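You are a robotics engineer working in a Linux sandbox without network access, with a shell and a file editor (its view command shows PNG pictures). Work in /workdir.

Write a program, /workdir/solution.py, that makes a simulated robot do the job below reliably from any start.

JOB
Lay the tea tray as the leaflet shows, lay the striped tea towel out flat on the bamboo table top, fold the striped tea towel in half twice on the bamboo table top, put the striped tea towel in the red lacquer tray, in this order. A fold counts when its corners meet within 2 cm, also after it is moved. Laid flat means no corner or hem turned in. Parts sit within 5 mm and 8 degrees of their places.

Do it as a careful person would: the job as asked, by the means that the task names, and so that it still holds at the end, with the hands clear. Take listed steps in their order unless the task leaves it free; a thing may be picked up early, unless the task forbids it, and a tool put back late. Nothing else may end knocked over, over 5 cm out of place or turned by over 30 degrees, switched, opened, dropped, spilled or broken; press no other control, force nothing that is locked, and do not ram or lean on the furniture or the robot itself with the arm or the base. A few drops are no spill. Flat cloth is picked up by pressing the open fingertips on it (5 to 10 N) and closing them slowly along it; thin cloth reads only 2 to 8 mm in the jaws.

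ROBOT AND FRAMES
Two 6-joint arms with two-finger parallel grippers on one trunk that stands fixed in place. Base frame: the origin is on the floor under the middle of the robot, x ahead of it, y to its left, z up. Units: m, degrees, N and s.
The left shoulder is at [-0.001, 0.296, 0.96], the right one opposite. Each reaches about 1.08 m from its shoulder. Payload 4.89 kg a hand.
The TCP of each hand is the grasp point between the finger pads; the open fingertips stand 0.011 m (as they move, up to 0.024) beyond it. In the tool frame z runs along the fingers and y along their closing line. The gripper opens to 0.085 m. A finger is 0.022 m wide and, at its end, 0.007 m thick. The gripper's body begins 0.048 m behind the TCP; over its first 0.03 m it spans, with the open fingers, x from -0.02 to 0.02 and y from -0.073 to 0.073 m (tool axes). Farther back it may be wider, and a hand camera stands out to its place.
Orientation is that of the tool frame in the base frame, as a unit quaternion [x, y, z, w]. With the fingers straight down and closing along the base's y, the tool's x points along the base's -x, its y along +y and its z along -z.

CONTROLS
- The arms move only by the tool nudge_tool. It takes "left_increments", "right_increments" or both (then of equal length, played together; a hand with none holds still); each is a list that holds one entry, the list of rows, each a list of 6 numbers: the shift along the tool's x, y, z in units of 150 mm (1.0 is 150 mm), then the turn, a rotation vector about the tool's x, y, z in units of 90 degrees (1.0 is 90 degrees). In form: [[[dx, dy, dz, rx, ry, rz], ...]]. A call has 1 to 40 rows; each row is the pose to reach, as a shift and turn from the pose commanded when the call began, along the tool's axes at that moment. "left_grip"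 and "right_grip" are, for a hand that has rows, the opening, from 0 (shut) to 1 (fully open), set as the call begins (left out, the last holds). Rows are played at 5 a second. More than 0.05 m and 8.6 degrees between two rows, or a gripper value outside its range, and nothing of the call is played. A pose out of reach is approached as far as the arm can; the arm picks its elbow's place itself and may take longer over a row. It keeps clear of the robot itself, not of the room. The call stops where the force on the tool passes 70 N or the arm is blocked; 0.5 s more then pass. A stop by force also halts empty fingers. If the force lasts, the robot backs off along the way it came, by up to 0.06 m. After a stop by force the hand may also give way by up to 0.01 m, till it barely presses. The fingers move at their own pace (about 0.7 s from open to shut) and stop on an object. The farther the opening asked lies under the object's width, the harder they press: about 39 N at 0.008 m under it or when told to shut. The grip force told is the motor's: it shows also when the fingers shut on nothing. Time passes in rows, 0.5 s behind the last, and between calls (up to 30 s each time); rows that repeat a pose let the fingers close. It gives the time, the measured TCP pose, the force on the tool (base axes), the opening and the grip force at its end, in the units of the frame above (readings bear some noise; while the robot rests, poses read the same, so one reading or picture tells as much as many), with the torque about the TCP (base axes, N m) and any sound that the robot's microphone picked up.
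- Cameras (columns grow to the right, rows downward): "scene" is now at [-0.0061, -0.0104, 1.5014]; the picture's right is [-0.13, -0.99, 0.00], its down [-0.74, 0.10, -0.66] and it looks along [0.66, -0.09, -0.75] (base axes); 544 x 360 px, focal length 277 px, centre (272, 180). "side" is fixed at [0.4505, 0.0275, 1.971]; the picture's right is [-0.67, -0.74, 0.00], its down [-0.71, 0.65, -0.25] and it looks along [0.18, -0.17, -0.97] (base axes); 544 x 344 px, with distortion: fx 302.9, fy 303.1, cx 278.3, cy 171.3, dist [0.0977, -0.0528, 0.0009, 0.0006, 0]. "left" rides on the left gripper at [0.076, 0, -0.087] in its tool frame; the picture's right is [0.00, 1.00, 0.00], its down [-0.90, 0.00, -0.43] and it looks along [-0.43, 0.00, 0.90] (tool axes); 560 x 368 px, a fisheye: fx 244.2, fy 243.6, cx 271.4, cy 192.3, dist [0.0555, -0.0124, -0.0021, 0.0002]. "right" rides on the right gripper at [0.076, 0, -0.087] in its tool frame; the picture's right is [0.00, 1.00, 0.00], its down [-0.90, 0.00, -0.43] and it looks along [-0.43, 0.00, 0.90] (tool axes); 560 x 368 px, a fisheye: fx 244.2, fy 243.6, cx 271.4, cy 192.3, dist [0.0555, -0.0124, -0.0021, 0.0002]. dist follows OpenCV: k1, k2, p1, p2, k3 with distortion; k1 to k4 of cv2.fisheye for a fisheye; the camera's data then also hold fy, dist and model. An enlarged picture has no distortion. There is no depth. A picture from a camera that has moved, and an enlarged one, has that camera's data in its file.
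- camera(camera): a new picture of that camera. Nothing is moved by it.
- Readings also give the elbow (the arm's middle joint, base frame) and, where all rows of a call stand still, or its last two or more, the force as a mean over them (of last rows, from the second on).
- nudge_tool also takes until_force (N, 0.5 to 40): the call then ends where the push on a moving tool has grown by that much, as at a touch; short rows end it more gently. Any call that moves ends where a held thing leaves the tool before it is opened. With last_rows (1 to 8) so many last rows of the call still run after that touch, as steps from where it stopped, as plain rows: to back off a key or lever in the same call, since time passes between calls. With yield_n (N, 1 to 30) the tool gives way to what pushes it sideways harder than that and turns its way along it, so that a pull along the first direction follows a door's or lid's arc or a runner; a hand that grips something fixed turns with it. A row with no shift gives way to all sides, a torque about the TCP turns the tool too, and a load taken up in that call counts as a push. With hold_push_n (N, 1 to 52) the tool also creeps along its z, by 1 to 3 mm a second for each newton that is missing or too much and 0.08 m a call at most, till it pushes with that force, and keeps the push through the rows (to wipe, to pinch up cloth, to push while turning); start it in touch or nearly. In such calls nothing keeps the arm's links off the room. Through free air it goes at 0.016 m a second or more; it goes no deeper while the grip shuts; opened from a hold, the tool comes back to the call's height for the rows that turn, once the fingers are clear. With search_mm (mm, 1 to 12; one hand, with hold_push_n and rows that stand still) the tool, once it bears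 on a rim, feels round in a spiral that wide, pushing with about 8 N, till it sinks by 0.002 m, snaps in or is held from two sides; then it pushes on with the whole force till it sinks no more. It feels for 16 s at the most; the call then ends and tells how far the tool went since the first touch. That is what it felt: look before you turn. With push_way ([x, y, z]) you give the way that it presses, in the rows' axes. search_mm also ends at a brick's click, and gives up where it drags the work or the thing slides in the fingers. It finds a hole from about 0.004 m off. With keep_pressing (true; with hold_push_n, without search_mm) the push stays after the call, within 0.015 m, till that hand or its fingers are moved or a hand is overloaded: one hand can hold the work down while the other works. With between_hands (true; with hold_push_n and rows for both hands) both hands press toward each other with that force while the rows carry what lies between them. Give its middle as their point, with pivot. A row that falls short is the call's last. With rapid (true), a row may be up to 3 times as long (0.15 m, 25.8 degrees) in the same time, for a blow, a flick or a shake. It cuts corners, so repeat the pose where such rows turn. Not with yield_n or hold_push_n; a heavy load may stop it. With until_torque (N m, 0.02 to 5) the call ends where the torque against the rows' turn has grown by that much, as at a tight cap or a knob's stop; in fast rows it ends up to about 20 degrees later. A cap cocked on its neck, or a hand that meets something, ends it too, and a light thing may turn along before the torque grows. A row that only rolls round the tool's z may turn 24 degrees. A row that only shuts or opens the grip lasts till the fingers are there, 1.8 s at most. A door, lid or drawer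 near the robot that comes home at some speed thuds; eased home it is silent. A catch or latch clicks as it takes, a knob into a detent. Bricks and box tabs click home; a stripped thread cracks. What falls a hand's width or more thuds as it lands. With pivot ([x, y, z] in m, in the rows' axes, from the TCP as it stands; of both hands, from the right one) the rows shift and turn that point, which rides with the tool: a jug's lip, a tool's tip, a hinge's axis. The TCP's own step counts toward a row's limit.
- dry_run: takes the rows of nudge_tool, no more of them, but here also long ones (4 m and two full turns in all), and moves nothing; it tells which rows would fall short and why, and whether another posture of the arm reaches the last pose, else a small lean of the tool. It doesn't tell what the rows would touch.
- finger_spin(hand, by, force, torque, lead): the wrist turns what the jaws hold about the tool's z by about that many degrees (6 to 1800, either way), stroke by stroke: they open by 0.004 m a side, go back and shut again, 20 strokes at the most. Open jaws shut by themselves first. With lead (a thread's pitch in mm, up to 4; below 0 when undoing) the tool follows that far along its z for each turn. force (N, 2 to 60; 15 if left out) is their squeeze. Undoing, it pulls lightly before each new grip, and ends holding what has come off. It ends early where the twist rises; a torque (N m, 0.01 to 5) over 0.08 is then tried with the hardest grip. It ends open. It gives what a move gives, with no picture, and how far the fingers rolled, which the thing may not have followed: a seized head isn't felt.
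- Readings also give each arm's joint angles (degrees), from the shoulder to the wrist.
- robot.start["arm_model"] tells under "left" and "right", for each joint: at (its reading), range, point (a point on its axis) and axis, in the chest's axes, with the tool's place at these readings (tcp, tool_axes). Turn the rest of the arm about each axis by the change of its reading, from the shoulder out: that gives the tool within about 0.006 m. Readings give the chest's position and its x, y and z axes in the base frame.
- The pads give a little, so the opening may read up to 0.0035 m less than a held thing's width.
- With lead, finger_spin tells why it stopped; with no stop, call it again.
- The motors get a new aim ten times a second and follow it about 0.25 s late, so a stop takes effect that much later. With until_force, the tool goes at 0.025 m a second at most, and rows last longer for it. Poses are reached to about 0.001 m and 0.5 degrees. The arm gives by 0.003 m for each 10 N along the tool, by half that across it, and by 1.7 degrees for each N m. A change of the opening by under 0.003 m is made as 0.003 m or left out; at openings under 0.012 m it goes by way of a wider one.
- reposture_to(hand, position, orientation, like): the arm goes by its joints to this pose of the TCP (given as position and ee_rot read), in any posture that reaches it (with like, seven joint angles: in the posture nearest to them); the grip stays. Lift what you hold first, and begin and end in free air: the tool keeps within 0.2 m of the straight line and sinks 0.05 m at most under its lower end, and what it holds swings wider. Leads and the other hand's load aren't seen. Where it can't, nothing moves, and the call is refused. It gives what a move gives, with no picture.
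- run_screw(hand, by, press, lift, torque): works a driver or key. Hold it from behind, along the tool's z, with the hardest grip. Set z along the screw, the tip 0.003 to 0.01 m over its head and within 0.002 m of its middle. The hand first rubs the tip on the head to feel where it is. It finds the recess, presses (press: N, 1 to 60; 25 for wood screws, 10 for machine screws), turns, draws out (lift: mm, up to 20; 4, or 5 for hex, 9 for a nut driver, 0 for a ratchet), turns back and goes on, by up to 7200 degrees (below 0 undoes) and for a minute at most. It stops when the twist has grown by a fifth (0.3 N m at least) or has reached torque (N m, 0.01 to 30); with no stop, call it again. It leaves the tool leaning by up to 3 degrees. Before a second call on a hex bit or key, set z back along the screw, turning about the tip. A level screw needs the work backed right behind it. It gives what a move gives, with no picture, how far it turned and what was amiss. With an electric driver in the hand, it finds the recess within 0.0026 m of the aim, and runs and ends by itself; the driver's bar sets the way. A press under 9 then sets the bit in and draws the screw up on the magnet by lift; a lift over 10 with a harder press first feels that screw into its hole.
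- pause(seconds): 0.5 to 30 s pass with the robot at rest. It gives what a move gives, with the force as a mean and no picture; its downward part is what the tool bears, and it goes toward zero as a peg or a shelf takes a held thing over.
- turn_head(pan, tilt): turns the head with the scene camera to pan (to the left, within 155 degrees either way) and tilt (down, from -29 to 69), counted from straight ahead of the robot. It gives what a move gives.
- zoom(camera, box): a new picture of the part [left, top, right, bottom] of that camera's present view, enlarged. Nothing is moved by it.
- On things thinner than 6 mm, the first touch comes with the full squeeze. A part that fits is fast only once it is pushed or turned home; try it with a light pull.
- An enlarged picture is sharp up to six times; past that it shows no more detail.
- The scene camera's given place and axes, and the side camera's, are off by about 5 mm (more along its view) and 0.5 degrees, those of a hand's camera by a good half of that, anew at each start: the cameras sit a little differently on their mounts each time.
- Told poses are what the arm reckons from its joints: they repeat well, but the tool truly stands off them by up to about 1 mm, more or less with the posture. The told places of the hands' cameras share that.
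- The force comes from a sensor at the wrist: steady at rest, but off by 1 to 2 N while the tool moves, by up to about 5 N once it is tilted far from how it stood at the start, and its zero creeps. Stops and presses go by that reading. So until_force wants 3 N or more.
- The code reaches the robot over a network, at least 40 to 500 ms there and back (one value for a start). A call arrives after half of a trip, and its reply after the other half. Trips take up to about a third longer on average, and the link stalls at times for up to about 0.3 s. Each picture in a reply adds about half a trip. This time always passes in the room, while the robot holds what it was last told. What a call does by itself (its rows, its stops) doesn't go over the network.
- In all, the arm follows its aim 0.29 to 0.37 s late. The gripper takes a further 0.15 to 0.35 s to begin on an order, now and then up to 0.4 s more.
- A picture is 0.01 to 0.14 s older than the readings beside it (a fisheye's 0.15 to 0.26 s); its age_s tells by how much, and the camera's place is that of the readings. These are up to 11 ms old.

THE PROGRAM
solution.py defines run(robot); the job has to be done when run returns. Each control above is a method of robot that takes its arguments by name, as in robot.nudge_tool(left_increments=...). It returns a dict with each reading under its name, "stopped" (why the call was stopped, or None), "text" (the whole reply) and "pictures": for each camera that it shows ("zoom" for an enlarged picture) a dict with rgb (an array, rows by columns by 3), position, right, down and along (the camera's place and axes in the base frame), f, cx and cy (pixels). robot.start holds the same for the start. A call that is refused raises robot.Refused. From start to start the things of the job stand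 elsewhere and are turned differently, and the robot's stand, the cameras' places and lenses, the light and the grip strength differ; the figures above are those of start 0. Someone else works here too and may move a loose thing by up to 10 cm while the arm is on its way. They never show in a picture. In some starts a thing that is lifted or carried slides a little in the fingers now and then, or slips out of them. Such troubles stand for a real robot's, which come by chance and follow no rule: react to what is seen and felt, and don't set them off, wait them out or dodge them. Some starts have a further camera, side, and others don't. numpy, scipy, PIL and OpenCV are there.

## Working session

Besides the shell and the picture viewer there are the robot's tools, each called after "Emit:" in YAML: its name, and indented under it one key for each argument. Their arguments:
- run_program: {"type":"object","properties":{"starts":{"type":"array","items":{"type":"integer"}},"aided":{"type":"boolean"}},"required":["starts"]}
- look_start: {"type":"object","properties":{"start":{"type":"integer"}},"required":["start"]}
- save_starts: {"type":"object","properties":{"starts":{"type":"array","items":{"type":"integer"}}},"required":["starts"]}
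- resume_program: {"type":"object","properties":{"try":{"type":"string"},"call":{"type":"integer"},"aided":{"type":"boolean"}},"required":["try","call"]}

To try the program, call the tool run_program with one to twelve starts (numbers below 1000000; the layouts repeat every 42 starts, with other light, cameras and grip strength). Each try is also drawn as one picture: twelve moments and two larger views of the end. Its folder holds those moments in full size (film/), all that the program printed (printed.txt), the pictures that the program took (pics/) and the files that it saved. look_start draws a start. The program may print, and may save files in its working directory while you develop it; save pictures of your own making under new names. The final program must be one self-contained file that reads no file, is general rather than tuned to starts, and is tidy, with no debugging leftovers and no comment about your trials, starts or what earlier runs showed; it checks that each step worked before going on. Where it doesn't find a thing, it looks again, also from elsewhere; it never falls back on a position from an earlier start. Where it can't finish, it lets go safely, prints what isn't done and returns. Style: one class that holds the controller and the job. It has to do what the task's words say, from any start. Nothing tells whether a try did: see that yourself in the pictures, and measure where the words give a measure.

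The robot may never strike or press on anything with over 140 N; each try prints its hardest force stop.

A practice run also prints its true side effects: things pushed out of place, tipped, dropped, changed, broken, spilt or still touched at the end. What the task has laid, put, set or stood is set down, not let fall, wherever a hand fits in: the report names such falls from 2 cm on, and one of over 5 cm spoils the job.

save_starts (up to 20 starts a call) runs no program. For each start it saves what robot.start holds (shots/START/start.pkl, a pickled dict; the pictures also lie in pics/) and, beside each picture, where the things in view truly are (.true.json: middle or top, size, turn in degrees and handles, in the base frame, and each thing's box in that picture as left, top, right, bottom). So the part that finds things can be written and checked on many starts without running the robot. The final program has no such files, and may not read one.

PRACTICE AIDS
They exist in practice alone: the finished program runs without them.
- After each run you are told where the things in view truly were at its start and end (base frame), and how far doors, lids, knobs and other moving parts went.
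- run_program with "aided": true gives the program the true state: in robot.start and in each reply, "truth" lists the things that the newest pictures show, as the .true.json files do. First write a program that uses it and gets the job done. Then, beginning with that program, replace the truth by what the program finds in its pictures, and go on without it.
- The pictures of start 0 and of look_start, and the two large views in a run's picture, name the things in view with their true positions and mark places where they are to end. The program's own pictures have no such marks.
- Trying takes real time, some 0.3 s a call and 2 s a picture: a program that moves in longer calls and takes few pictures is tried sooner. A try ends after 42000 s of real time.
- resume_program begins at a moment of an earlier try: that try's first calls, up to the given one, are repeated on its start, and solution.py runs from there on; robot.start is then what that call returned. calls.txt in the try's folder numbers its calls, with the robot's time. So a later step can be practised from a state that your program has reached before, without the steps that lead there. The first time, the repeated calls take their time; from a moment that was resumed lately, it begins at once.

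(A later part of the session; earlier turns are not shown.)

```bash
cd /workdir && sed -n 1,420p src/60_cloth.py
```

```text
    # ---------------------------------------------------------------- handling cloth

    def rest(self, hand):
        spot = vec(self.front + 0.05, self.wall + 0.54 + 0.35 * SIDE[hand], 1.0)
        if norm(self.tip(hand) - spot) > 0.03:
            self.travel({hand: self.leaned(hand, spot)})

    def look_down(self, centre, height, radius):
        """An enlarged picture of a spot on the table, from the right camera that high over it."""
        self.rest("left")
        spot = vec(centre[0] + 0.076 - 0.1 * height, centre[1], TABLE + height - 0.1)
        self.travel({"right": self.leaned("right", spot)}, TABLE + 0.11, grip=OPEN)
        return self.look("right", vec(centre, TABLE), radius)

    def survey(self):
        """The towel as it lies; if it isn't on the free strip, it is sought round about."""
        for x, y in ((0.2, 0.03), (0.25, 0.22), (0.3, -0.15), (0.1, 0.1)):
            centre = vec(self.front + x, self.lane + y)
            view = towel_view(self.look_down(centre, 0.47, 0.31), centre, 0.31, self.front, self.back)
            if covered(view) > 0.08:
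                return view
        raise RuntimeError("the towel was not found")

    def find_red_tray(self):
        """Finds the red tray, and the middle of the free strip between it and the tea tray."""
        for x, y in ((0.22, 0.68), (0.15, 0.66), (0.3, 0.68), (0.22, 0.6)):
            centre = vec(self.front + x, self.wall + y)
            found = find_red_tray(self.look_down(centre, 0.45, 0.31), centre)
            if found:
                middle, turn = self.red_tray = found
                self.lane = (self.tray[1] + TRAY_HALF[0] + middle[1] - np.abs(towards(90 - turn)) @ RED_TRAY / 2) / 2
                return found
        raise RuntimeError("the red tray was not found")

    def obstacles(self):
        """How high things stand that the fingers must keep off; beyond the table's edge they can't press."""
        points = map_points()
        rim = np.abs(depth_in(self.red_tray, points) - 0.003) < 0.003
        low = np.maximum(RED_RIM * rim, 0.004 * (points[..., 0] < self.front - 0.012))
        return widened(np.maximum(self.fixtures(), TABLE + low), 0.007)

    def pinch_pose(self, hand, spot, ridge, yaw=0.0, tilt=0.0, opening=PINCH, askew=0):
        """The pose that pinches up a ridge with that heading, as near to a yaw and a tilt as can be, or None."""
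        ground, yaw = self.obstacles(), yaw + wrap(ridge - yaw, 180)
        swept = np.vstack([hand_hull(width) for width in np.linspace(0, opening, 3)])
        changes = [(turn, more) for turn in range(-askew, askew + 1, 15) for more in range(-40, 41, 10)
                   if abs(tilt + more) < 46 and abs(yaw + turn) < 170]
        for turn, more in sorted(changes, key=lambda change: np.hypot(1.5 * change[0], change[1])):
            lean = towards(yaw + turn) * (tilt + more)
            place = spot + towards(ridge) * 0.012 * abs(turn) / 45 + 0.008 * unit(lean)
            p = tip_pose(vec(place, TABLE + 0.002), yaw + turn, lean, opening)
            hull = p[:3] + swept @ axes(p).T
            if (hull[:, 2] > map_height(ground, hull)).all() and self.possible(hand, above(p, 0.03), opening):
                return p
        return None

    def corner_pose(self, hand, tip, along, inward, yaw):
        """The pose that pinches a ridge along one hem of a corner, or else in some other way."""
        for ridge, across in ((along, inward), (inward, along)):
            p = self.pinch_pose(hand, tip + 0.018 * ridge + 0.03 * across, heading(ridge), yaw)
            if p is not None:
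                return p
        return self.end_pose(hand, tip, unit(along + inward), yaw)

    def end_pose(self, hand, tip, inward, yaw):
        """The pose that gathers up an end of the towel, whatever its shape."""
        return self.pinch_pose(hand, tip + 0.028 * inward, heading(inward), yaw, 10, askew=45)

    def can_take(self, poses):
        return all(p is not None for p in poses.values()) and self.gap_between(poses) > 0.015

    def hover(self, poses, opening):
        if any(p is None for p in poses.values()):
            raise RuntimeError("the towel lies where the fingers can't get at it")
        self.travel({h: above(p, 0.03) for h, p in poses.items()}, TABLE + 0.1, grip=opening)

    def press(self, poses, force, **how):
        self.move({h: [above(p, 0.002)] for h, p in poses.items()}, speed=0.05)
        self.set_grip(poses, None, hold=3, hold_push_n=force, **how)

    def lift_off(self, hands, by=0.05 * Z, speed=0.1):
        self.move({h: [self.in_reach(h, self.shifted(h, by))] for h in hands}, speed)

    def let_go(self, hands):
        self.set_grip(hands, 0.05, hold=4)
        self.lift_off(hands)

    def pinch(self, poses, opening=PINCH):
        """Presses the open fingertips on the cloth and shuts them along it; a hand that gets none tries again."""
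        self.hover(poses, opening)
        empty = poses
        for _ in range(2):
            self.press(empty, 8)
            self.set_grip(empty, 0, hold=5, hold_push_n=8)
            empty = {h: p for h, p in empty.items() if h not in self.holding()}
            if not empty:
                return
            self.move({h: [above(p, 0.012)] for h, p in empty.items()}, speed=0.05, hold=1)
            self.set_grip(empty, opening, hold=3)
        self.let_go(poses)
        raise RuntimeError("the fingers got no hold of the towel")

    def holding(self):
        return [h for h in HANDS if 0.0008 < self.opening(h) < 0.018]

    def carry(self, paths, speed=0.2, **how):
        stopped = self.move(paths, speed, **how)
        if set(paths) - set(self.holding()):
            raise RuntimeError("the towel has left the fingers")
        if stopped and "until_force" not in how:
            raise RuntimeError(f"the towel was held up ({stopped})")

    def side_by_side(self, track, span, yaws):
        return {h: [self.leaned(h, spot + SIDE[h] * span / 2 * Y, yaws[h], opening=0) for spot in track] for h in HANDS}

    def hang_taut(self, spot, longest, yaws):
        """Lifts the towel between both hands and draws it taut; tells how far apart they then are."""
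        apart = self.tip("left") - self.tip("right")
        span = np.clip(norm(apart), 0.14, longest) - 0.015
        halfway = (apart + span * Y) / 2
        bulge = pose((span * unit(halfway) - halfway) / 2)
        self.carry({h: [lifted, (lifted + end) / 2 + SIDE[h] * bulge, end]
                    for h, (end,) in self.side_by_side([spot], span, yaws).items()
                    for lifted in [self.shifted(h, 0.05 * Z)]}, hold=2)
        self.carry(self.side_by_side([spot], longest, yaws), speed=0.008 + (longest - span) / 25, until_force=3.5)
        return self.tip("left")[1] - self.tip("right")[1] - 0.005

    def put_towel_down(self):
        """Lays whatever hangs in the fingers in a streak on the free strip, and lets go."""
        hands = self.holding()
        if not hands:
            return
        for hand in set(HANDS) - set(hands):
            self.let_go([hand])
            self.rest(hand)
        middle = np.mean([self.tip(h) for h in hands], axis=0)
        aslant, length = (35, 0.41) if len(hands) == 1 else (0, 0.25)
        way = vec(towards(180 + aslant), 0)
        track = laying_track(vec(self.front + 0.2, self.lane + 0.015, TABLE + 0.015) + length / 2 * way, way, length, 0)
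        lifted = [vec(spot[:2], TABLE + length + 0.07) for spot in (middle, track[0])]
        self.move({h: [self.leaned(h, spot + (self.tip(h) - middle) * (1, 1, 0), self.at(h)[3], opening=0)
                       for spot in (*lifted, *track)] for h in hands}, speed=0.15)
        self.let_go(hands)

    def recover(self, trouble):
        """Frees the hands after a step has failed, and looks for the red tray unless the towel hides it."""
        print(f"Taking the towel anew: {trouble}.")
        self.put_towel_down()
        with contextlib.suppress(RuntimeError):
            self.find_red_tray()

    # ---------------------------------------------------------------- spreading the towel

    def spread_towel(self, lying):
        """Looks at the towel and works on it, again and again till it lies flat; gives its corners."""
        done = [lying]
        for _ in range(30):
            view = self.survey()
            sheet = lies_as(view, TOWEL, 0.012, 0.035)
            gaps = np.zeros(4) if sheet is None else corner_gaps(view, sheet)
            curled = np.flatnonzero(gaps > 0.0072 + 0.001 * min(done.count("stroked"), 4))
            if sheet is not None and len(curled) == 0:
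                return sheet
            try:
                if done[-1] == "doubled":
                    self.put_leaflet_back(view)
                if len(curled) and done[-1] != "stroked":
                    done.append("stroked")
                    for k in curled:
                        self.stroke_out(sheet, k, gaps[k])
                else:
                    done.append(self.open_further(view, done, turn_over=len(curled) > 0))
            except RuntimeError as trouble:
                done.append("shaken")
                self.recover(trouble)
        raise RuntimeError("the towel would not lie flat")

    def put_leaflet_back(self, view):
        """If the towel has dragged the leaflet into the free strip, pushes its foot back to where it stood."""
        paper = view["points"][view["paper"] & (view["points"][..., 1] > self.lane - 0.13)]
        if paper[:, 0].min(initial=np.inf) > self.back - 0.025:
            return
        foot = paper[paper[:, 0].argmin()]
        start, end = (self.leaned("right", vec(x, foot[1] - 0.025, TABLE + 0.006), opening=0)
                      for x in (foot[0] - 0.03, self.back - 0.008))
        self.hover({"right": start}, 0)
        self.go("right", start, end, until_force=8)
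        self.lift_off(["right"], 0.04 * (Z - X))

    def open_further(self, view, done, turn_over):
        """Takes the towel by the best hold that it offers and lays it anew; tells how it was laid.
        The edge that trailed last is the cleanest; taken by its near edge, the towel is drawn in face down."""
        drawn = done[-1] == "drawn"
        ends = edge_ends(view, -X if drawn or turn_over else X) if lies_open(view) else None
        whole = ends and norm(ends["left"][0] - ends["right"][0]) > TOWEL[1] - (0.05 if drawn else 0.025)
        if whole and drawn:
            self.lay_flat(self.take_edge(ends))
            return "flat"
        if whole and done[-4:].count("flat") < 2:
            yaws = self.take_edge(ends)
        else:
            yaws = done[-1] == "doubled" and self.take_short_edge(view)
        if yaws:
            self.draw_over_edge(yaws)
            return "drawn"
        if done[-1] == "doubled":
            ends_free = covered(view) > 0.56 and done[-2] != "doubled"
        else:
            ends_free = (done[-1] in ("heaped", "drawn") or done[-4:] == 2 * ["shaken", "trailed"]
                         or extent(view) > (0.38 if done[-1] == "folded" else 0.34))
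        if ends_free and self.take_ends(view, slant=(0, 0.15, -0.15)[done.count("doubled") % 3]):
            self.lay_doubled()
            return "doubled"
        trailed = done[-1] in ("doubled", "shaken")
        if trailed:
            self.take_outermost(view, 30, 0.01)
        else:
            self.take_top_layer(view)
        self.put_towel_down()
        return "trailed" if trailed else "shaken"

    def take_outermost(self, view, way, inset):
        """Pinches the towel with one hand, as far out toward a heading as can be, that far inside its outline."""
        depth = VIEW_STEP * ndimage.distance_transform_edt(view["towel"])
        cloth = view["points"][depth > min(inset, 0.8 * depth.max())][:, :2]
        for spot in cloth[np.argsort(-cloth @ towards(way))][::150]:
            hand = "left" if spot[1] > self.lane + 0.15 else "right"
            p = self.pinch_pose(hand, spot, way, askew=90)
            if p is not None:
                self.rest(OTHER[hand])
                self.pinch({hand: p})
                return hand
        raise RuntimeError("the towel lies where it can't be pinched")

    def take_top_layer(self, view):
        """Pinches one layer alone if it can, so that the folds fall open when it is lifted."""
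        for way in (135, 45, -45) if covered(view) > 0.4 else (45, 135, -45):
            if self.holding():
                self.let_go(self.holding())
            hand = self.take_outermost(view, way, 0.035)
            self.lift_off([hand], 0.03 * Z)
            if self.opening(hand) < 0.0028:
                return

    def take_ends(self, view, slant):
        """Pinches two ends of the towel that lie far apart, whatever its shape; tells whether it could.
        The slant favours one diagonal, so that a hem that was caught doubled hangs free the next time."""
        line, own = outline(view)
        line = line[own & (line[:, 0] > self.front + 0.015)]
        if len(line) == 0:
            return False
        pairs = [{h: end_of(view, line, SIDE[h] * towards(way)) for h in HANDS} for way in range(30, 166, 15)]
        spans = np.array([ends["left"][0] - ends["right"][0] for ends in pairs])
        for k in np.argsort(slant * spans[:, 0] - norm(spans), kind="stable"):
            turn = wrap(heading(spans[k]) - 90)
            poses = {h: self.end_pose(h, *pairs[k][h], np.clip(turn - 75 * SIDE[h], -100, 100)) for h in HANDS}
            if abs(turn) < 95 and self.can_take(poses):
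                self.pinch(poses)
                return True
        return False

    def lay_doubled(self):
        """Lays the towel down doubled along the line between the hands, so that a corner trails."""
        yaws, depth = {h: -90 * SIDE[h] for h in HANDS}, TOWEL.prod() / norm(TOWEL)
        track = laying_track(vec(self.front + 0.07, self.lane, TABLE + 0.015), -X, depth, 0.05)
        span = self.hang_taut(track[0] + (-0.08, 0.06, 0.07), norm(TOWEL) - 0.03, yaws)
        # A wide span passes left of the tea tray, and ends right of a red tray that stands near the edge.
        back = np.interp(self.red_tray[0][0] - self.front, (0.22, 0.26), (2, 1))
        aside = max(span / 2 - 0.16, 0) * (1 - back * LAYING ** 2)
        self.carry(self.side_by_side(track + np.outer(aside, Y), span, yaws), speed=0.15)
        self.let_go(HANDS)

    def take_short_edge(self, view):
        """Pinches a corner and the far end of its short edge; gives the yaws that square it up, or None."""
        for hand, tip, along, inward, end in short_edges(view):
            turn = wrap(-90 * SIDE[hand] - heading(along))
            yaws = {h: np.clip(-45 * SIDE[h] - turn, -70, 70) for h in HANDS}
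            poses = {hand: self.corner_pose(hand, tip, inward, along, yaws[hand]),
                     OTHER[hand]: self.end_pose(OTHER[hand], *end, yaws[OTHER[hand]])}
            if abs(turn) < 110 and self.can_take(poses):
                self.pinch(poses)
                return {h: np.clip(p[3] + turn, -140, 140) for h, p in poses.items()}
        return None

    def take_edge(self, ends):
        """Pinches both corners of an edge; gives the hands' yaws that square it up."""
        poses = {h: self.corner_pose(h, *end, -89 * SIDE[h]) for h, end in ends.items()}
        self.pinch(poses)
        return {h: poses[h][3] + wrap(-90 * SIDE[h] - heading(end[1])) for h, end in ends.items()}

    def draw_over_edge(self, yaws):
        """Lets the towel hang in front of the table and draws it in over the edge, which smooths it."""
        edge = vec(self.front, self.lane, TABLE)
        span = self.hang_taut(edge + (0.1, 0, 0.37), TOWEL[1] - 0.03, yaws)
        track = edge + [(-0.05, 0, 0.36), (-0.05, 0, 0.15), (0.06, 0, 0.04), (0.2, 0, 0.025), (0.345, 0, 0.015)]
        self.carry(self.side_by_side(track, span, yaws), speed=0.15)
        self.let_go(HANDS)

    def lay_flat(self, yaws):
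        """Lays the towel out toward the robot, lets the held hem unroll over the table's edge and slides it in."""
        edge = vec(self.front, self.lane, TABLE)
        track = [*laying_track(edge + (0.04, 0, 0.02), -X, 0.3, 0.04), edge + (-0.008, 0, 0.018)]
        span = self.hang_taut(edge + (0.25, 0, 0.36), TOWEL[1] - 0.03, yaws)
        self.carry(self.side_by_side([track[0] + 0.03 * Z], span, yaws), speed=0.12, hold=3)
        self.carry(self.side_by_side(track, span, yaws), speed=0.15, hold=1)
        self.let_go(HANDS)
        poses = {h: self.leaned(h, edge + (0.34, 0.11 * SIDE[h], 0.001), -60 * SIDE[h], opening=0) - pose(0.09 * X)
                 for h in HANDS}
        self.hover(poses, 0)
        self.press(poses, 3)
        room = min(0.08, self.back - self.front - 0.318)
        self.move({h: [self.shifted(h, room * X)] for h in HANDS}, speed=0.05, hold=2, hold_push_n=3)
        self.lift_off(HANDS)

    def stroke_out(self, sheet, k, gap):
        """Strokes a curled corner outward with the shut fingertips, while the other hand holds the towel down."""
        hand, other = HANDS if k > 1 else HANDS[::-1]
        outward = unit(unit(sheet[k] - sheet[k - 1]) + unit(sheet[k] - sheet[k - 3]))
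        corner = self.leaned(hand, vec(sheet[k], TABLE + 0.0042), wrap(heading(outward), 180), opening=0)
        start, end = (corner - pose(vec(inside * outward, 0)) for inside in (0.022 + 2 * gap, 0.006))
        pin = self.leaned(other, vec(sheet[k - 2] + 0.06 * outward, TABLE + 0.001), -60 * SIDE[other], opening=0)
        self.hover({hand: start, other: pin}, 0)
        self.press({other: pin}, 4, keep_pressing=True)
        self.go(hand, start, speed=0.04, hold=2)
        self.go(hand, end, speed=0.02, hold=1)
        self.set_grip([hand], None, hold=10, hold_push_n=6)
        self.lift_off(HANDS)

    # ---------------------------------------------------------------- folding the towel

    def first_fold(self, sheet):
        """Pinches the towel at both ends of its middle line and lifts it till the halves hang together.
        They are drawn in over the table's edge, behind fingertips that lean like a brush."""
        ends = {"left": sheet[2:].mean(0) + (0.003, 0), "right": sheet[:2].mean(0) + (0.0025, 0)}
        ridge = unit(ends["left"] - ends["right"])
        self.pinch({h: self.pinch_pose(h, ends[h] - 0.02 * SIDE[h] * ridge, heading(ridge), -90 * SIDE[h], 0, CREASE)
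                    for h in HANDS}, CREASE)
        span, edge = norm(self.tip("left") - self.tip("right")) - 0.001, vec(self.front, self.lane, TABLE)
        track = ((0.18, 0.19, 0), (-0.06, 0.2, 0), (-0.06, 0.08, 0), (0.04, 0.035, 10), (0.12, 0.02, 25), (0.2, 0.006, BRUSH))
        paths = {h: [self.leaned(h, edge + (x, SIDE[h] * span / 2, z), -90 * SIDE[h], -lean * X[:2], 0)
                     for x, z, lean in track] for h in HANDS}
        self.carry({h: path[:2] for h, path in paths.items()}, speed=0.12, hold=3)
        self.carry({h: path[2:] for h, path in paths.items()}, speed=0.1)
        self.slip_off(HANDS, 0.03 * (Z + X))
        return self.folded(HALVED)

    def slide(self, spot, yaw, track):
        """Presses the open left fingertips on the towel at a spot, and leads them through places and turns."""
        track = np.vstack([vec(spot, 0), track])
        for tilt in (0, 10, 20):
            path = [tip_pose(vec(x, y, TABLE + 0.005), yaw + turn, tilt * towards(yaw + turn), OPEN)
                    for x, y, turn in track]
            if all(self.possible("left", above(p, 0.03)) for p in path):
                break
        self.rest("right")
        self.hover({"left": path[0]}, OPEN)
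        self.press({"left": path[0]}, 4)
        sunk = self.at("left")[2] - path[0][2]
        self.go("left", *(above(p, sunk) for p in path[1:]), speed=0.05, turn=25, hold=1, hold_push_n=4)
        self.lift_off(["left"])

    def turn_to_edge(self, sheet, size, sense, side):
        """Gives the folded towel a quarter turn, and slides it till its near end juts over the table's edge."""
        turn = SLIP * (90 + 90 * sense - heading(sheet[2:].sum(0) - sheet[:2].sum(0)))
        track = ((0.16, self.lane, 0.33), (0.18, self.lane, 0.67), (0.17, side, 1))
        self.slide(sheet.mean(0), -25 - 45 * sense, [(self.front + x, y, share * turn) for x, y, share in track])
        sheet = self.folded(size)
        lengths = norm(sheet[[1, 2]] - sheet[[0, 3]])[:, None]
        for tolerance in (0.005, 0.007, 0.009):
            end, turn = sheet[[0, 3]].mean(0), 90 - heading(sheet[3] - sheet[0])
            self.slide(end + 0.07 * towards(-turn), -turn, [(self.front + 0.069 - JUT, side, turn)])
            sheet = self.folded(size, slack=0.04, blunt=0.04)
            # The jutting end droops, so its corners are reckoned from the far ones.
            sheet[[0, 3]] = sheet[[1, 2]] + lengths * unit(sheet[0] + sheet[3] - sheet[1] - sheet[2])
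            if np.abs(sheet[[0, 3], 0] + JUT - self.front).max() < tolerance:
                return sheet
        raise RuntimeError("the towel would not come to lie at the table's edge")

    def scoop_poses(self, hand, side, best, lean, lower=-1):
        """The poses that lead the lower finger down beside a jutting corner, under it, and up with it."""
        for way in best - SIDE[hand] * np.arange(0, 19, 2):
            # A hand that has to lean over the table keeps its knuckle above it.
            poses, deepest = [], -0.01 if abs(way) > 92 else -np.inf
            for inside, height, opening in SCOOPING:
                spot = vec(self.front, side - inside * SIDE[hand], TABLE + max(height, deepest))
                p = pose(spot, way + 90 * lower, lean * towards(way))
                p = p - pose(axes(p) @ (0, lower * opening / 2, fingertip(opening)))
                hull = p[:3] + hand_hull(opening) @ axes(p).T
                lowest = hull[hull[:, 2] < TABLE + 0.003]
                poses.append(p + pose((self.front - 0.002 - lowest[:, 0].max()) * X))
            if all(self.possible(hand, p, PINCH) for p in [above(poses[0], 0.06), *poses]):
                return poses
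        raise RuntimeError(f"the {hand} hand can't reach under the towel's end")

    def scoop(self, poses):
        """Takes jutting corners by their faces."""
        self.travel({h: way[0] for h, way in poses.items()}, TABLE + 0.1, grip=SCOOPING[0][2])
        for stage, (_, _, opening) in enumerate(SCOOPING[1:], 1):
            if self.move({h: [way[stage]] for h, way in poses.items()}, speed=0.05, grip=opening, hold=stage - 1):
                raise RuntimeError("a hand was stopped at the table's edge")
        if set(poses) - set(self.holding()):
            raise RuntimeError("the fingers missed the towel's end")

    def second_fold(self, sheet):
        """Takes one end of the towel by its corners and turns it over like a page."""
        sheet = self.turn_to_edge(sheet, HALVED[::-1], -1, self.lane + 0.04)
        corners = {"left": sheet[3], "right": sheet[0]}
        self.scoop({h: self.scoop_poses(h, corner[1], *SCOOP[h]) for h, corner in corners.items()})
        half, paths = (self.tip("left")[1] - self.tip("right")[1]) / 2 - 0.001, {}
        for hand, (way, lean) in SCOOP.items():
            start = self.tip(hand) - 0.003 * SIDE[hand] * Y
            end = vec(sheet[1:3].mean(0) + SIDE[hand] * half * unit(sheet[2] - sheet[1]), TABLE + 0.006)
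            end[:2] += corners[hand][0] - start[0] - 0.003, 0.004
            held, last = vec(way - 90, lean * towards(way)), vec(TURNED[hand], 0, -BRUSH * SIDE[hand])
            turns = [held + rolled * (last - held) for _, _, rolled in PAGE]
            paths[hand] = [self.leaned(hand, start + share * (end - start) + height * Z, turn[0], turn[1:], 0)
                           for (share, height, _), turn in zip(PAGE, turns)]
        self.carry(paths, speed=0.1, hold=1)
        self.set_grip(HANDS, 0.02, hold=4)
```

```bash
cd /workdir && sed -n 420,500p src/60_cloth.py && cat src/90_run.py && cat src/30_clothvision.py
```

```text
        self.set_grip(HANDS, 0.02, hold=4)
        self.move({h: [self.shifted(h, (0, 0.03 * SIDE[h], 0.008))] for h in HANDS}, speed=0.05)
        return self.folded(QUARTERED[::-1])

    def slip_off(self, hands, by):
        """Opens the fingers just enough to leave a fold lying, and draws them away."""
        self.move({h: [self.shifted(h, 0.007 * Z)] for h in hands}, speed=0.01, grip=0.022, hold=4)
        self.lift_off(hands, by, speed=0.06)

    def folded(self, size, **tolerances):
        sheet = lies_as(self.survey(), size, **tolerances)
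        if sheet is None:
            raise RuntimeError("the fold came out uneven")
        return sheet

    def put_in_tray(self, sheet):
        """Takes the folded towel where its corners meet and draws it low over the rim, so that it never hangs.
        It trails like a cart, and so comes square in the tray at the end of a pull along the diagonal."""
        sheet = self.turn_to_edge(sheet, QUARTERED, 1, self.lane)
        middle, turn = self.find_red_tray()
        self.rest("right")
        self.scoop({"left": self.scoop_poses("left", sheet[3, 1], -45, 40, lower=1)})
        start, yaw = self.tip("left"), self.at("left")[3]
        goal = vec(middle, TABLE) + rot(Z, turn) @ (0.05, 0.069, 0.013)
        way = vec(towards(43 + turn), 0)
        track = [start, start + (0.03, 0.055, 0.01), np.maximum(goal - 0.24 * way, start + (0.03, 0.075, 0.027)),
                 goal - 0.07 * way + 0.022 * Z, goal]
        axle, path = start[:2] + TRAILING * towards(-40), []
        for spot in np.vstack([np.linspace(a, b, 7)[1:] for a, b in zip(track, track[1:])]):
            axle = spot[:2] + TRAILING * unit(axle - spot[:2])
            swung = yaw + wrap(heading(axle - spot[:2]) + 40)
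            path.append(self.leaned("left", spot, swung, BRUSH * towards(swung - 90), 0))
        self.carry({"left": path}, speed=0.06, turn=25, hold=1)
        self.slip_off(["left"], 0.035 * Z + 0.025 * way)
        self.settle_in_tray()

    def settle_in_tray(self):
        """Sees that the towel lies folded within the tray's rim, and slides it to the middle if it doesn't."""
        for _ in range(3):
            middle = self.red_tray[0]
            pic = self.look_down(middle - (0, 0.08), 0.45, 0.25)
            view = towel_view(pic, middle, 0.2, self.front, height=RED_FLOOR + 0.004)
            sheet = lies_as(view, QUARTERED[::-1], over=0.007)
            if sheet is None:
                break
            middle, turn = self.red_tray = find_red_tray(pic, middle) or self.find_red_tray()
            if depth_in(self.red_tray, sheet).min() > 0.004:
                return
            spin = turn + 90 - heading(sheet[2:].sum(0) - sheet[:2].sum(0))
            self.slide(sheet.mean(0), 0, [vec(middle, spin)])
        raise RuntimeError("the towel came to lie untidily in the tray")

    # ---------------------------------------------------------------- the job

    def put_towel_away(self):
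        self.find_red_tray()
        for lying in ["heaped"] + 5 * ["folded"]:
            try:
                return self.put_in_tray(self.second_fold(self.first_fold(self.spread_towel(lying))))
            except RuntimeError as trouble:
                self.recover(trouble)
        raise RuntimeError("the towel would not stay neatly folded")

    def work(self):
        """Does the steps in their order; where one can't be finished, lets go and says what isn't done."""
        steps = (("finding the table and the tea tray", self.find_workplace, self.put_part_down),
                 ("laying the tea tray", self.lay_tea_tray, self.put_part_down),
                 ("spreading and folding the towel into the red tray", self.put_towel_away, self.put_towel_down),
                 ("seeing that the tea tray is still laid", self.lay_tea_tray, self.put_part_down))
        troubles = (RuntimeError, self.robot.Refused)
        for number, (_, step, let_go) in enumerate(steps):
            try:
                step()
            except troubles as trouble:
                print(f"Stopped, as {trouble}. Not done: {'; '.join(name for name, _, _ in steps[number:])}.")
                with contextlib.suppress(*troubles):
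                    let_go()
                break
        for hand in HANDS if self.tray is not None else ():
            with contextlib.suppress(*troubles):
                self.rest(hand)


def run(robot):
    TeaJob(robot).work()


def towel_view(pic, centre, half, front, back=np.inf, height=0.002):
    """The table from above: its points, and which of them are towel, teal cloth, paper, and in view.
    What is pale before the table's front or behind the leaflet's foot is no stripe."""
    points = grid(centre, half, VIEW_STEP, TABLE + height)
    tone, seen = sample(pic, points)
    made = materials(tone)
    teal = grown(grown(made["teal"] & seen & (tone[..., 0] < 0.75), -1), 1)
    green, blue = hues(tone)
    pale = (green > 0.08) & (blue > 0.19) & (blue + green > 0.29) & seen & (points[..., 0] > front)
    cloth = grown(grown(teal | pale & grown(teal, 11) & (points[..., 0] < back - 0.004), 2), -2)
    cloth = grown(grown(ndimage.binary_fill_holes(cloth), -1), 1)
    paper = grown(largest(grown(pale & ~cloth, -4), points[..., 0] > back), 4)
    return {"points": points, "towel": largest(cloth, teal), "teal": teal, "paper": paper, "seen": seen}


def covered(view):
    """The area that the towel covers, as a share of its whole."""
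    return view["towel"].sum() * VIEW_STEP ** 2 / TOWEL.prod()


def extent(view):
    """The towel's greatest length as it lies."""
    return np.ptp(view["points"][view["towel"]][:, :2] @ towards(np.arange(0, 180, 10)).T, axis=0).max()


def outline(view):
    """The towel's outline in even steps, anticlockwise, and where it is the towel's own edge."""
    contours, _ = cv2.findContours(view["towel"].astype(np.uint8), cv2.RETR_EXTERNAL, cv2.CHAIN_APPROX_NONE)
    if not contours or len(contours[0]) < 60:
        return np.zeros((0, 2)), np.zeros(0, bool)
    j, i = contours[0][:, 0].T
    line = ndimage.gaussian_filter1d(view["points"][i, j, :2], 1.0, axis=0, mode="wrap")
    own = ndimage.binary_erosion(view["seen"], iterations=3)[i, j]
    along = vec(0, np.cumsum(norm(np.diff(line, axis=0))))
    even = np.arange(0, along[-1], VIEW_STEP)
    return np.stack([np.interp(even, along, c) for c in line.T], 1), np.interp(even, along, own) > 0.5


def stripe_heading(view, centre, radius):
    """Which way the stripes run about a point."""
    inside = grown(view["towel"], -3) & (norm(view["points"][..., :2] - centre[:2]) < radius)
    gx, gy = np.gradient(cv2.GaussianBlur(view["teal"].astype(np.float32), (0, 0), 1.5))
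    return np.angle(((gx + 1j * gy) ** 2)[inside].sum(), deg=True) / 2 + 90


def find_tips(view):
    """The points of the outline as (tip, inward way, flaw); a true corner lying flat has a flaw under 1.
    The tip is where the hems meet, even if the cloth is curled there."""
    line, own = outline(view)
    before, after = (np.roll(line, k, axis=0) - line for k in (22, -22))
    angles = (heading(before.T) - heading(after.T)) % 360
    tips, steps = [], np.arange(12, 32)
    for i in np.flatnonzero((angles < 135) & (angles == ndimage.minimum_filter1d(angles, 31, mode="wrap"))):
        arms = [(i + side * steps) % len(line) for side in (-1, 1)]
        if not own[i] or own[np.hstack(arms)].mean() < 0.7:
            continue
        fits = [np.polyfit(steps, line[arm], 1) for arm in arms]
        (a, p), (b, q) = [(unit(slope), start) for slope, start in fits]
        bent = max(norm(np.vander(steps, 2) @ fit - line[arm]).max() for fit, arm in zip(fits, arms))
        meeting = p + a * np.linalg.lstsq(np.c_[a, -b], q - p, rcond=None)[0][0]
        blunt, inward = norm(meeting - line).min(), unit(a + b)
        flaws = (abs((heading(a) - heading(b)) % 360 - 90) / 20, bent / 0.003, blunt / 0.015)
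        tips.append((meeting if blunt < 0.014 else line[i], inward, norm(flaws)))
    return tips


def end_of(view, line, way):
    """The towel's outermost point in some way, and the way from there into the cloth."""
    tip = line[np.argmax(line @ way)]
    cloth = view["points"][view["towel"]][:, :2]
    return tip, unit(cloth[norm(cloth - tip) < 0.05].mean(0) - tip)


def plain_length(view, start, way):
    """How far a narrow band runs from a point before it meets a stripe or leaves the cloth."""
    band = np.arange(0.01, 0.15, VIEW_STEP)[:, None, None] * towards(way) + np.outer((-0.004, 0.004), towards(way + 90))
    cells = np.moveaxis((start + band - view["points"][0, 0, :2]) / VIEW_STEP, -1, 0)
    return VIEW_STEP * np.cumprod(ndimage.map_coordinates(view["teal"], cells, order=0).all(1)).sum()


def short_edges(view):
    """The short edges that lie in the open, the clearest first; no stripe crosses the cloth beside them.
    For each: the hand for its corner, the corner, the ways along it and into the cloth, and its other end."""
    (line, _), edges = outline(view), []
    for tip, middle, flaw in find_tips(view):
        for hand in HANDS:
            along, inward = towards(heading(middle) + 45 * SIDE[hand] * np.array([1, -1]))
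            plain = max(plain_length(view, tip + depth * inward, heading(along) + askew)
                        for depth in (0.02, 0.026) for askew in (-8, 0, 8))
            beside = (np.abs((line - tip) @ inward) < 0.07) & (norm(line - tip) < TOWEL[1] + 0.02)
            end = end_of(view, line[beside], along - 0.3 * inward)
            lacking = abs(norm(end[0] - tip) - TOWEL[1])
            if flaw < 2 and plain > 0.07 and lacking < 0.08:
                edges.append((flaw + 20 * lacking - 10 * plain, hand, tip, along, inward, end))
    return [edge[1:] for edge in sorted(edges, key=lambda edge: edge[0])]


def lies_open(view):
    """Whether most of the towel is spread, with its stripes running across the table's depth."""
    middle = view["points"][view["towel"]].mean(0)
    return covered(view) > 0.65 and abs(wrap(stripe_heading(view, middle, 0.12) - 90, 180)) < 30


def edge_ends(view, way):
    """For each hand, its corner of the edge that faces that way: (tip, way along the hem, way inward)."""
    (line, _), tips, ends = outline(view), find_tips(view), {}
    turn = wrap(stripe_heading(view, line.mean(0), 0.12) - 90, 180)
    for hand in HANDS:
        outward = towards(heading(way + SIDE[hand] * Y) + turn)
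        end = line[np.argmax(line @ outward)]
        near = [t for t in tips if norm(t[0] - end) < 0.025 and t[1] @ outward < -0.9]
        tip, inward, _ = min(near + [(end, -outward, 3.0)], key=lambda t: t[2])
        ends[hand] = (tip, *towards(heading(inward) + 45 * SIDE[hand] * way[0] * np.array([1, -1])))
    return ends


def fit_sheet(view):
    """The four corners of the towel as it lies (near right, far right, far left, near left), and the
    largest distance between its outline and the straight sides, away from the corners."""
    line, own = outline(view)
    if len(line) == 0 or own.mean() < 0.9:
        return None
    box = cv2.boxPoints(cv2.minAreaRect(line.astype(np.float32))).astype(float)
    corners = box[np.argsort(heading((box - box.mean(0)).T))]
    for _ in range(2):
        sides = []
        nearest = side_distances(line, corners).argmin(0)
        for k in range(4):
            if np.sum(nearest == k) < 10:
                return None
            sides.append(cv2.fitLine(1000 * line[nearest == k], cv2.DIST_HUBER, 0, 0.01, 0.001).reshape(2, 2))
        corners = np.array([p + a * np.linalg.lstsq(np.c_[a, -b], q - p, rcond=None)[0][0]
                            for (a, p), (b, q) in zip(np.roll(sides, 1, axis=0), sides)]) / 1000
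    plain = line[norm(line - corners[:, None]).min(0) > 0.04]
    return corners, side_distances(plain, corners).min(0).max(initial=0)


def lies_as(view, size, slack=0.016, blunt=0.013, over=0.012):
    """The towel's corners if it covers a neat rectangle of that size (along x, along y), else None."""
    sheet, uneven = fit_sheet(view) or (None, np.inf)
    if uneven > slack or corner_gaps(view, sheet).max() > blunt:
        return None
    excess = norm(np.roll(sheet, -1, axis=0) - sheet) - np.tile(size, 2)
    return sheet if -slack < excess.min() and excess.max() < over else None


def corner_gaps(view, sheet):
    """How far the cloth stays from each corner; a curled one leaves a gap."""
    return norm(outline(view)[0] - sheet[:, None]).min(1)


def side_distances(points, corners):
    sides = (np.roll(corners, -1, axis=0) - corners)[:, None]
    offsets = points - corners[:, None]
    share = np.clip((offsets * sides).sum(-1) / (sides ** 2).sum(-1), 0, 1)
    return norm(offsets - share[..., None] * sides)


def find_red_tray(pic, centre):
    """The red tray's middle and the heading of its length, or None."""
    points = grid(centre, 0.35, VIEW_STEP, TABLE + RED_RIM)
    tone, seen = sample(pic, points)
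    red = largest(grown(grown(grown(materials(tone)["red"] & seen, 3), -6), 3))
    if red.sum() < 0.25 * RED_TRAY.prod() / VIEW_STEP ** 2:
        return None
    middle, size, angle = cv2.minAreaRect(points[red][:, :2].astype(np.float32))
    if np.abs(np.sort(size)[::-1] - RED_TRAY).max() > 0.015:
        return None
    return np.array(middle), wrap(angle + 90 * (size[0] < size[1]), 180)


def depth_in(red_tray, points):
    """How far inside the red tray's outline points lie."""
    middle, turn = red_tray
    return (RED_TRAY / 2 - np.abs((points[..., :2] - middle) @ rot(Z, turn)[:2, :2])).min(-1)
```

```bash
cd /workdir && cat src/40_ctrl.py && cat src/10_geom.py
```

```text
class TeaJob:
    """The controller and the job. A step that can't be done raises RuntimeError."""

    def __init__(self, robot):
        self.robot = robot
        self.first = self.now = robot.start
        chest = np.array(robot.start["chest position"])
        self.arm = {h: arm_chain(robot.start["arm_model"][h], chest) for h in HANDS}
        self.mount = {h: np.zeros(6) for h in HANDS}
        self.wall = None
        self.front = None
        self.back = None
        self.tray = None
        self.seated = {}
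        self.red_tray = None
        self.lane = None

    # ---------------------------------------------------------------- moving

    def call(self, name, **arguments):
        reply = getattr(self.robot, name)(**arguments)
        if "left_position" in reply:
            self.now = reply
        return reply

    def frame(self, hand):
        return np.array(self.now[hand + "_position"]), Rotation.from_quat(self.now[hand + "_ee_rot"]).as_matrix()

    def at(self, hand):
        return pose_of(*self.frame(hand))

    def tip(self, hand):
        tcp, R = self.frame(hand)
        return tcp + fingertip(self.opening(hand)) * R[:, 2]

    def opening(self, hand):
        return self.now[hand + "_gripper_width"]

    def joints(self, hand):
        return np.array(self.now[hand + "_joint angles"])[self.arm[hand]["keep"]]

    def posture(self, hand, p):
        """The joint angles at a pose; None if it is out of reach."""
        arm = self.arm[hand]
        seed = arm["at"].copy()
        seed[-1] += np.sign(arm["axis"][-1][2]) * (p[3] - pose_of(arm["tcp"], arm["axes"])[3])
        return inverse(arm, p, seed)

    def gap_between(self, poses):
        """How far the two arms stay from each other at their poses."""
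        a, b = (np.vstack([arm_balls(self.arm[h], self.posture(h, p)),
                           np.pad(p[:3] + hand_hull(PINCH) @ axes(p).T, ((0, 0), (0, 1)))]) for h, p in poses.items())
        return (norm(a[:, None, :3] - b[:, :3]) - a[:, 3:] - b[:, 3]).min()

    def wall_room(self, hand, p, opening=OPEN):
        """How far arm and hand stay from the wall at a pose; None if it is out of reach."""
        arm, joints = self.arm[hand], self.posture(hand, p)
        if joints is None:
            return None
        if self.wall is None:
            return np.inf
        points = forward(arm, joints)[2]
        if (points[4, ::2] < TRUNK).all() or norm(points[4] - self.arm[OTHER[hand]]["point"][0]) < SHOULDER_ROOM:
            return None
        return min((points[2:, 1] - LINK_RADII).min(), (p[:3] + hand_hull(opening) @ axes(p).T)[:, 1].min()) - self.wall

    def possible(self, hand, p, opening=OPEN, margin=WALL_MARGIN):
        room = self.wall_room(hand, p, opening)
        return room is not None and room >= margin

    def leaned(self, hand, spot, yaw=0.0, lean=(0.0, 0.0), opening=OPEN):
        """A pose with the fingertips at a spot, leaning as little more as reach and wall require."""
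        outward = unit(spot[:2] - self.arm[hand]["point"][0][:2])
        more = [d * way for d in range(5, 61, 5) for way in (outward, -Y[:2], unit(outward - Y[:2]), -outward)]
        for extra in [np.zeros(2)] + more:
            p = tip_pose(spot, yaw, lean + extra, opening)
            if self.possible(hand, p, opening):
                return p
        raise RuntimeError(f"the {hand} hand can't reach {np.round(spot, 2)}")

    def move(self, paths, speed=0.22, turn=38.0, grip=None, hold=0, **options):
        """Leads one or both hands through lists of poses; tells why they were stopped, or None."""
        knots = {h: np.vstack([self.at(h), path]) for h, path in paths.items()}
        seconds = 1e-3
        for k in knots.values():
            d = np.diff(k, axis=0)
            swing = np.hypot(d[:, 3], norm(d[:, 4:])) + 0.3 * np.minimum(np.abs(d[:, 3]), norm(d[:, 4:]))
            seconds = np.maximum(seconds, np.maximum(norm(d[:, :3]) / speed, swing / turn))
        times = vec(0, np.cumsum(seconds))
        count = int(np.ceil(times[-1] * 5))
        steps = np.ones(1) if times[-1] < 0.1 else vec(0.5, np.ones(count - 1), 0.5)
        moments = np.cumsum(vec(steps, np.zeros(hold))) / steps.sum() * times[-1]
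        rows = {h: np.stack([np.interp(moments, times, c) for c in k.T], 1) for h, k in knots.items()}
        return self.play(rows, grip, **options)

    def play(self, rows, grip=None, **options):
        for hand, poses in rows.items():
            limit = min(0.002, (self.wall_room(hand, self.at(hand), self.opening(hand)) or 0) - 0.002)
            rooms = [self.wall_room(hand, p, self.opening(hand)) for p in poses[::-3]]
            if any(room is not None and room < limit for room in rooms):
                raise RuntimeError(f"the {hand} arm's way leads into the wall")
        count = len(next(iter(rows.values())))
        for part in np.array_split(np.arange(count), int(np.ceil(count / 40))):
            arguments = dict(options)
            for hand, poses in rows.items():
                tcp, R = self.frame(hand)
                arguments[hand + "_increments"] = [[
                    vec((p[:3] - tcp) @ R / 0.15, rotvec(R.T @ axes(p)) / (np.pi / 2)).tolist() for p in poses[part]]]
                if grip is not None:
                    arguments[hand + "_grip"] = float(np.clip(grip / OPEN, 0, 1))
            stopped = self.call("nudge_tool", **arguments)["stopped"]
            if stopped:
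                return stopped
            if not options and any(norm((self.at(h) - poses[part[-1]])[:3]) > 0.025 for h, poses in rows.items()):
                return "out of reach"
        return None

    def go(self, hand, *path, **how):
        return self.move({hand: path}, **how)

    def shifted(self, hand, by):
        return self.at(hand) + vec(by, 0, 0, 0)

    def set_grip(self, hands, opening, **how):
        return self.move({h: [self.at(h)] for h in hands}, grip=opening, **how)

    # ---------------------------------------------------------------- looking

    def look(self, hand, at=None, radius=None):
        """A picture from a hand's camera; with a point and a radius, an enlarged one of that spot."""
        tcp, R = self.frame(hand)
        if at is None:
            pic = self.call("camera", camera=hand)["pictures"][hand]
        else:
            pic = self.call("zoom", camera=hand, box=self.zoom_box(hand, at, radius))["pictures"]["zoom"]
        pic = remounted(pic, self.mount[hand])
        ahead = [b for b in self.arm_blocks(OTHER[hand]) if ((b - pic["position"]) @ pic["along"]).min() > 0.02]
        pic["mask"] = unhidden(pic, [*(tcp + finger_blocks(self.opening(hand)) @ R.T), *ahead])
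        pic["tone"] = (pic["rgb"].astype(np.float32) + 1) / wood_colour(pic["rgb"], pic["mask"])
        return pic

    def arm_blocks(self, hand):
        tcp, R = self.frame(hand)
        hull = hand_hull(self.opening(hand))
        ball = [vec(np.cos(up) * towards(a), np.sin(up)) for a in range(0, 360, 45) for up in (-1, 0, 1)]
        return [*(tcp + finger_blocks(self.opening(hand)) @ R.T), tcp + hull[hull[:, 2] < -0.069] @ R.T,
                *(b[:3] + 1.1 * b[3] * np.array(ball) for b in arm_balls(self.arm[hand], self.joints(hand)))]

    def zoom_box(self, hand, at, radius):
        first, (tcp, R) = self.first, self.frame(hand)
        wide = first["pictures"][hand]
        spot = first[hand + "_position"] + Rotation.from_quat(first[hand + "_ee_rot"]).apply((at - tcp) @ R)
        size = np.array(wide["rgb"].shape[1::-1])
        half = np.clip(wide["f"] * np.arctan(radius / norm(spot - wide["position"])), 35, size[1] / 2)
        middle = np.clip(project(wide, spot), half, size - half)
        return [int(v) for v in vec(middle - half, middle + half)]


def vec(*parts):
    return np.hstack(parts).astype(float)


def norm(v):
    return np.linalg.norm(v, axis=-1)


def unit(v):
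    return np.asarray(v, float) / max(norm(v), 1e-9)


def heading(v):
    return np.degrees(np.arctan2(v[1], v[0]))


def towards(degrees):
    return np.stack([np.cos(np.radians(degrees)), np.sin(np.radians(degrees))], -1)


def wrap(degrees, period=360.0):
    return (degrees + period / 2) % period - period / 2


def rot(axis, degrees):
    return cv2.Rodrigues(unit(axis) * np.radians(degrees))[0]


def rotvec(R):
    return Rotation.from_matrix(R).as_rotvec()


def pose(position, yaw=0.0, lean=(0.0, 0.0)):
    """A hand's pose: TCP, turn about the vertical, and the level way (degrees) the fingertips swing."""
    return vec(position, yaw, lean)


def above(p, height):
    return p + vec(height * Z, 0, 0, 0)


def axes(p):
    """The tool's axes at a pose."""
    swing = cv2.Rodrigues(np.radians([p[5], -p[4], 0.0]))[0]
    return swing @ rot(Z, p[3]) @ np.diag([-1.0, 1.0, -1.0])


def pose_of(position, R):
    lean = unit(R[:2, 2]) * np.degrees(np.arccos(np.clip(-R[2, 2], -1, 1)))
    turn = axes(pose(position, 0.0, lean)).T @ R
    return pose(position, -heading(turn[:2, 0]), lean)


def arm_chain(model, chest):
    """The moving joints of an arm, in the base frame."""
    keep = [i for i, a in enumerate(model["axis"]) if norm(a) > 0.5]
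    return {"keep": keep, "at": np.array(model["at"])[keep], "range": np.array(model["range"])[keep],
            "point": np.array(model["point"])[keep] + chest, "axis": [unit(model["axis"][i]) for i in keep],
            "tcp": np.array(model["tcp"]) + chest, "axes": np.array(model["tool_axes"]).T}


def forward(arm, joints):
    """TCP, tool axes, joint points and joint axes of an arm."""
    R, t, points, ways = np.eye(3), np.zeros(3), [], []
    for p, a, angle in zip(arm["point"], arm["axis"], np.radians(joints - arm["at"])):
        points.append(R @ p + t)
        ways.append(R @ a)
        turn = cv2.Rodrigues(a * angle)[0]
        t, R = t + R @ (p - turn @ p), R @ turn
    return R @ arm["tcp"] + t, R @ arm["axes"], np.array(points), np.array(ways)


def inverse(arm, p, joints):
    """Joint angles for a pose, well inside their ranges and near the given ones, or None."""
    R, (low, high) = axes(p), (arm["range"] + JOINT_MARGINS).T
    for _ in range(30):
        tcp, now, points, ways = forward(arm, joints)
        error = vec(p[:3] - tcp, 0.3 * cv2.Rodrigues(R @ now.T)[0].ravel())
        if norm(error) < 5e-4:
            return joints
        J = np.vstack([np.cross(ways, tcp - points).T, 0.3 * ways.T])
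        step = np.degrees(np.linalg.solve(J.T @ J + 1e-4 * np.eye(6), J.T @ error))
        joints = np.clip(joints + step * min(1, 30 / np.abs(step).max()), low, high)
    return None


def fingertip(opening):
    """How far the fingertips stand beyond the TCP."""
    return np.sqrt(0.055 ** 2 - (opening / 2 - 0.006) ** 2) - 0.030


def tip_pose(spot, yaw, lean, opening):
    """The pose at which the fingertips have their lowest edge at a spot."""
    p = pose(spot, yaw, lean)
    R = axes(p)
    p[:3] += np.abs(R[2, :2]) @ (0.011, opening / 2 + 0.007) * Z - fingertip(opening) * R[:, 2]
    return p


def laying_track(end, way, length, drag):
    """Fingertip places that lay hanging cloth out behind them, so that its hem trails from the first touch."""
    height = np.array([1.02, 0.95, 0.83, 0.62, 0.36, 0.1, 0]) * length
    return end + np.outer((LAYING - 1) * (length + drag), way) + np.outer(height, Z)


def finger_sections(opening):
    """Cross-sections (z, half width, inner y, outer y) of a finger, from its tip back."""
    tip, y = fingertip(opening), opening / 2
    return [(tip, 0.011, y, y + 0.007), (tip - 0.037, 0.0135, y, y + 0.017),
            (tip - 0.05, 0.018, y, y + 0.03), (-0.078, 0.02, 0.035, 0.073)]


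def hand_hull(opening):
    """Points on the outside of the gripper and its camera, in the tool's axes."""
    sections = np.array(finger_sections(opening))
    sections = np.vstack([np.linspace(a, b, 4) for a, b in zip(sections, sections[1:])])
    fingers = [(a * x, side * y, z) for z, x, *ys in sections for y in ys for a in (-1, 0, 1) for side in (-1, 1)]
    body = [(*0.04 * towards(a), z) for a in range(0, 360, 45) for z in (-0.08, -0.12)]
    camera = [(0.076 + x, y, -0.095 + z) for x in (-0.02, 0.03) for y in (-0.025, 0, 0.025) for z in (-0.025, 0.02)]
    return np.array(fingers + body + camera)


def arm_balls(arm, joints):
    """The forearm and the wrist as balls: rows of x, y, z and radius."""
    tcp, R, points, _ = forward(arm, joints)
    chain = [*points[2:5], tcp - 0.242 * R[:, 2], tcp - 0.12 * R[:, 2]]
    balls = np.vstack([np.linspace(a + 0.02 * unit(a - b), b, 10) for a, b in zip(chain, chain[1:])])
    return np.c_[balls, np.full(len(balls), 0.05)]
```

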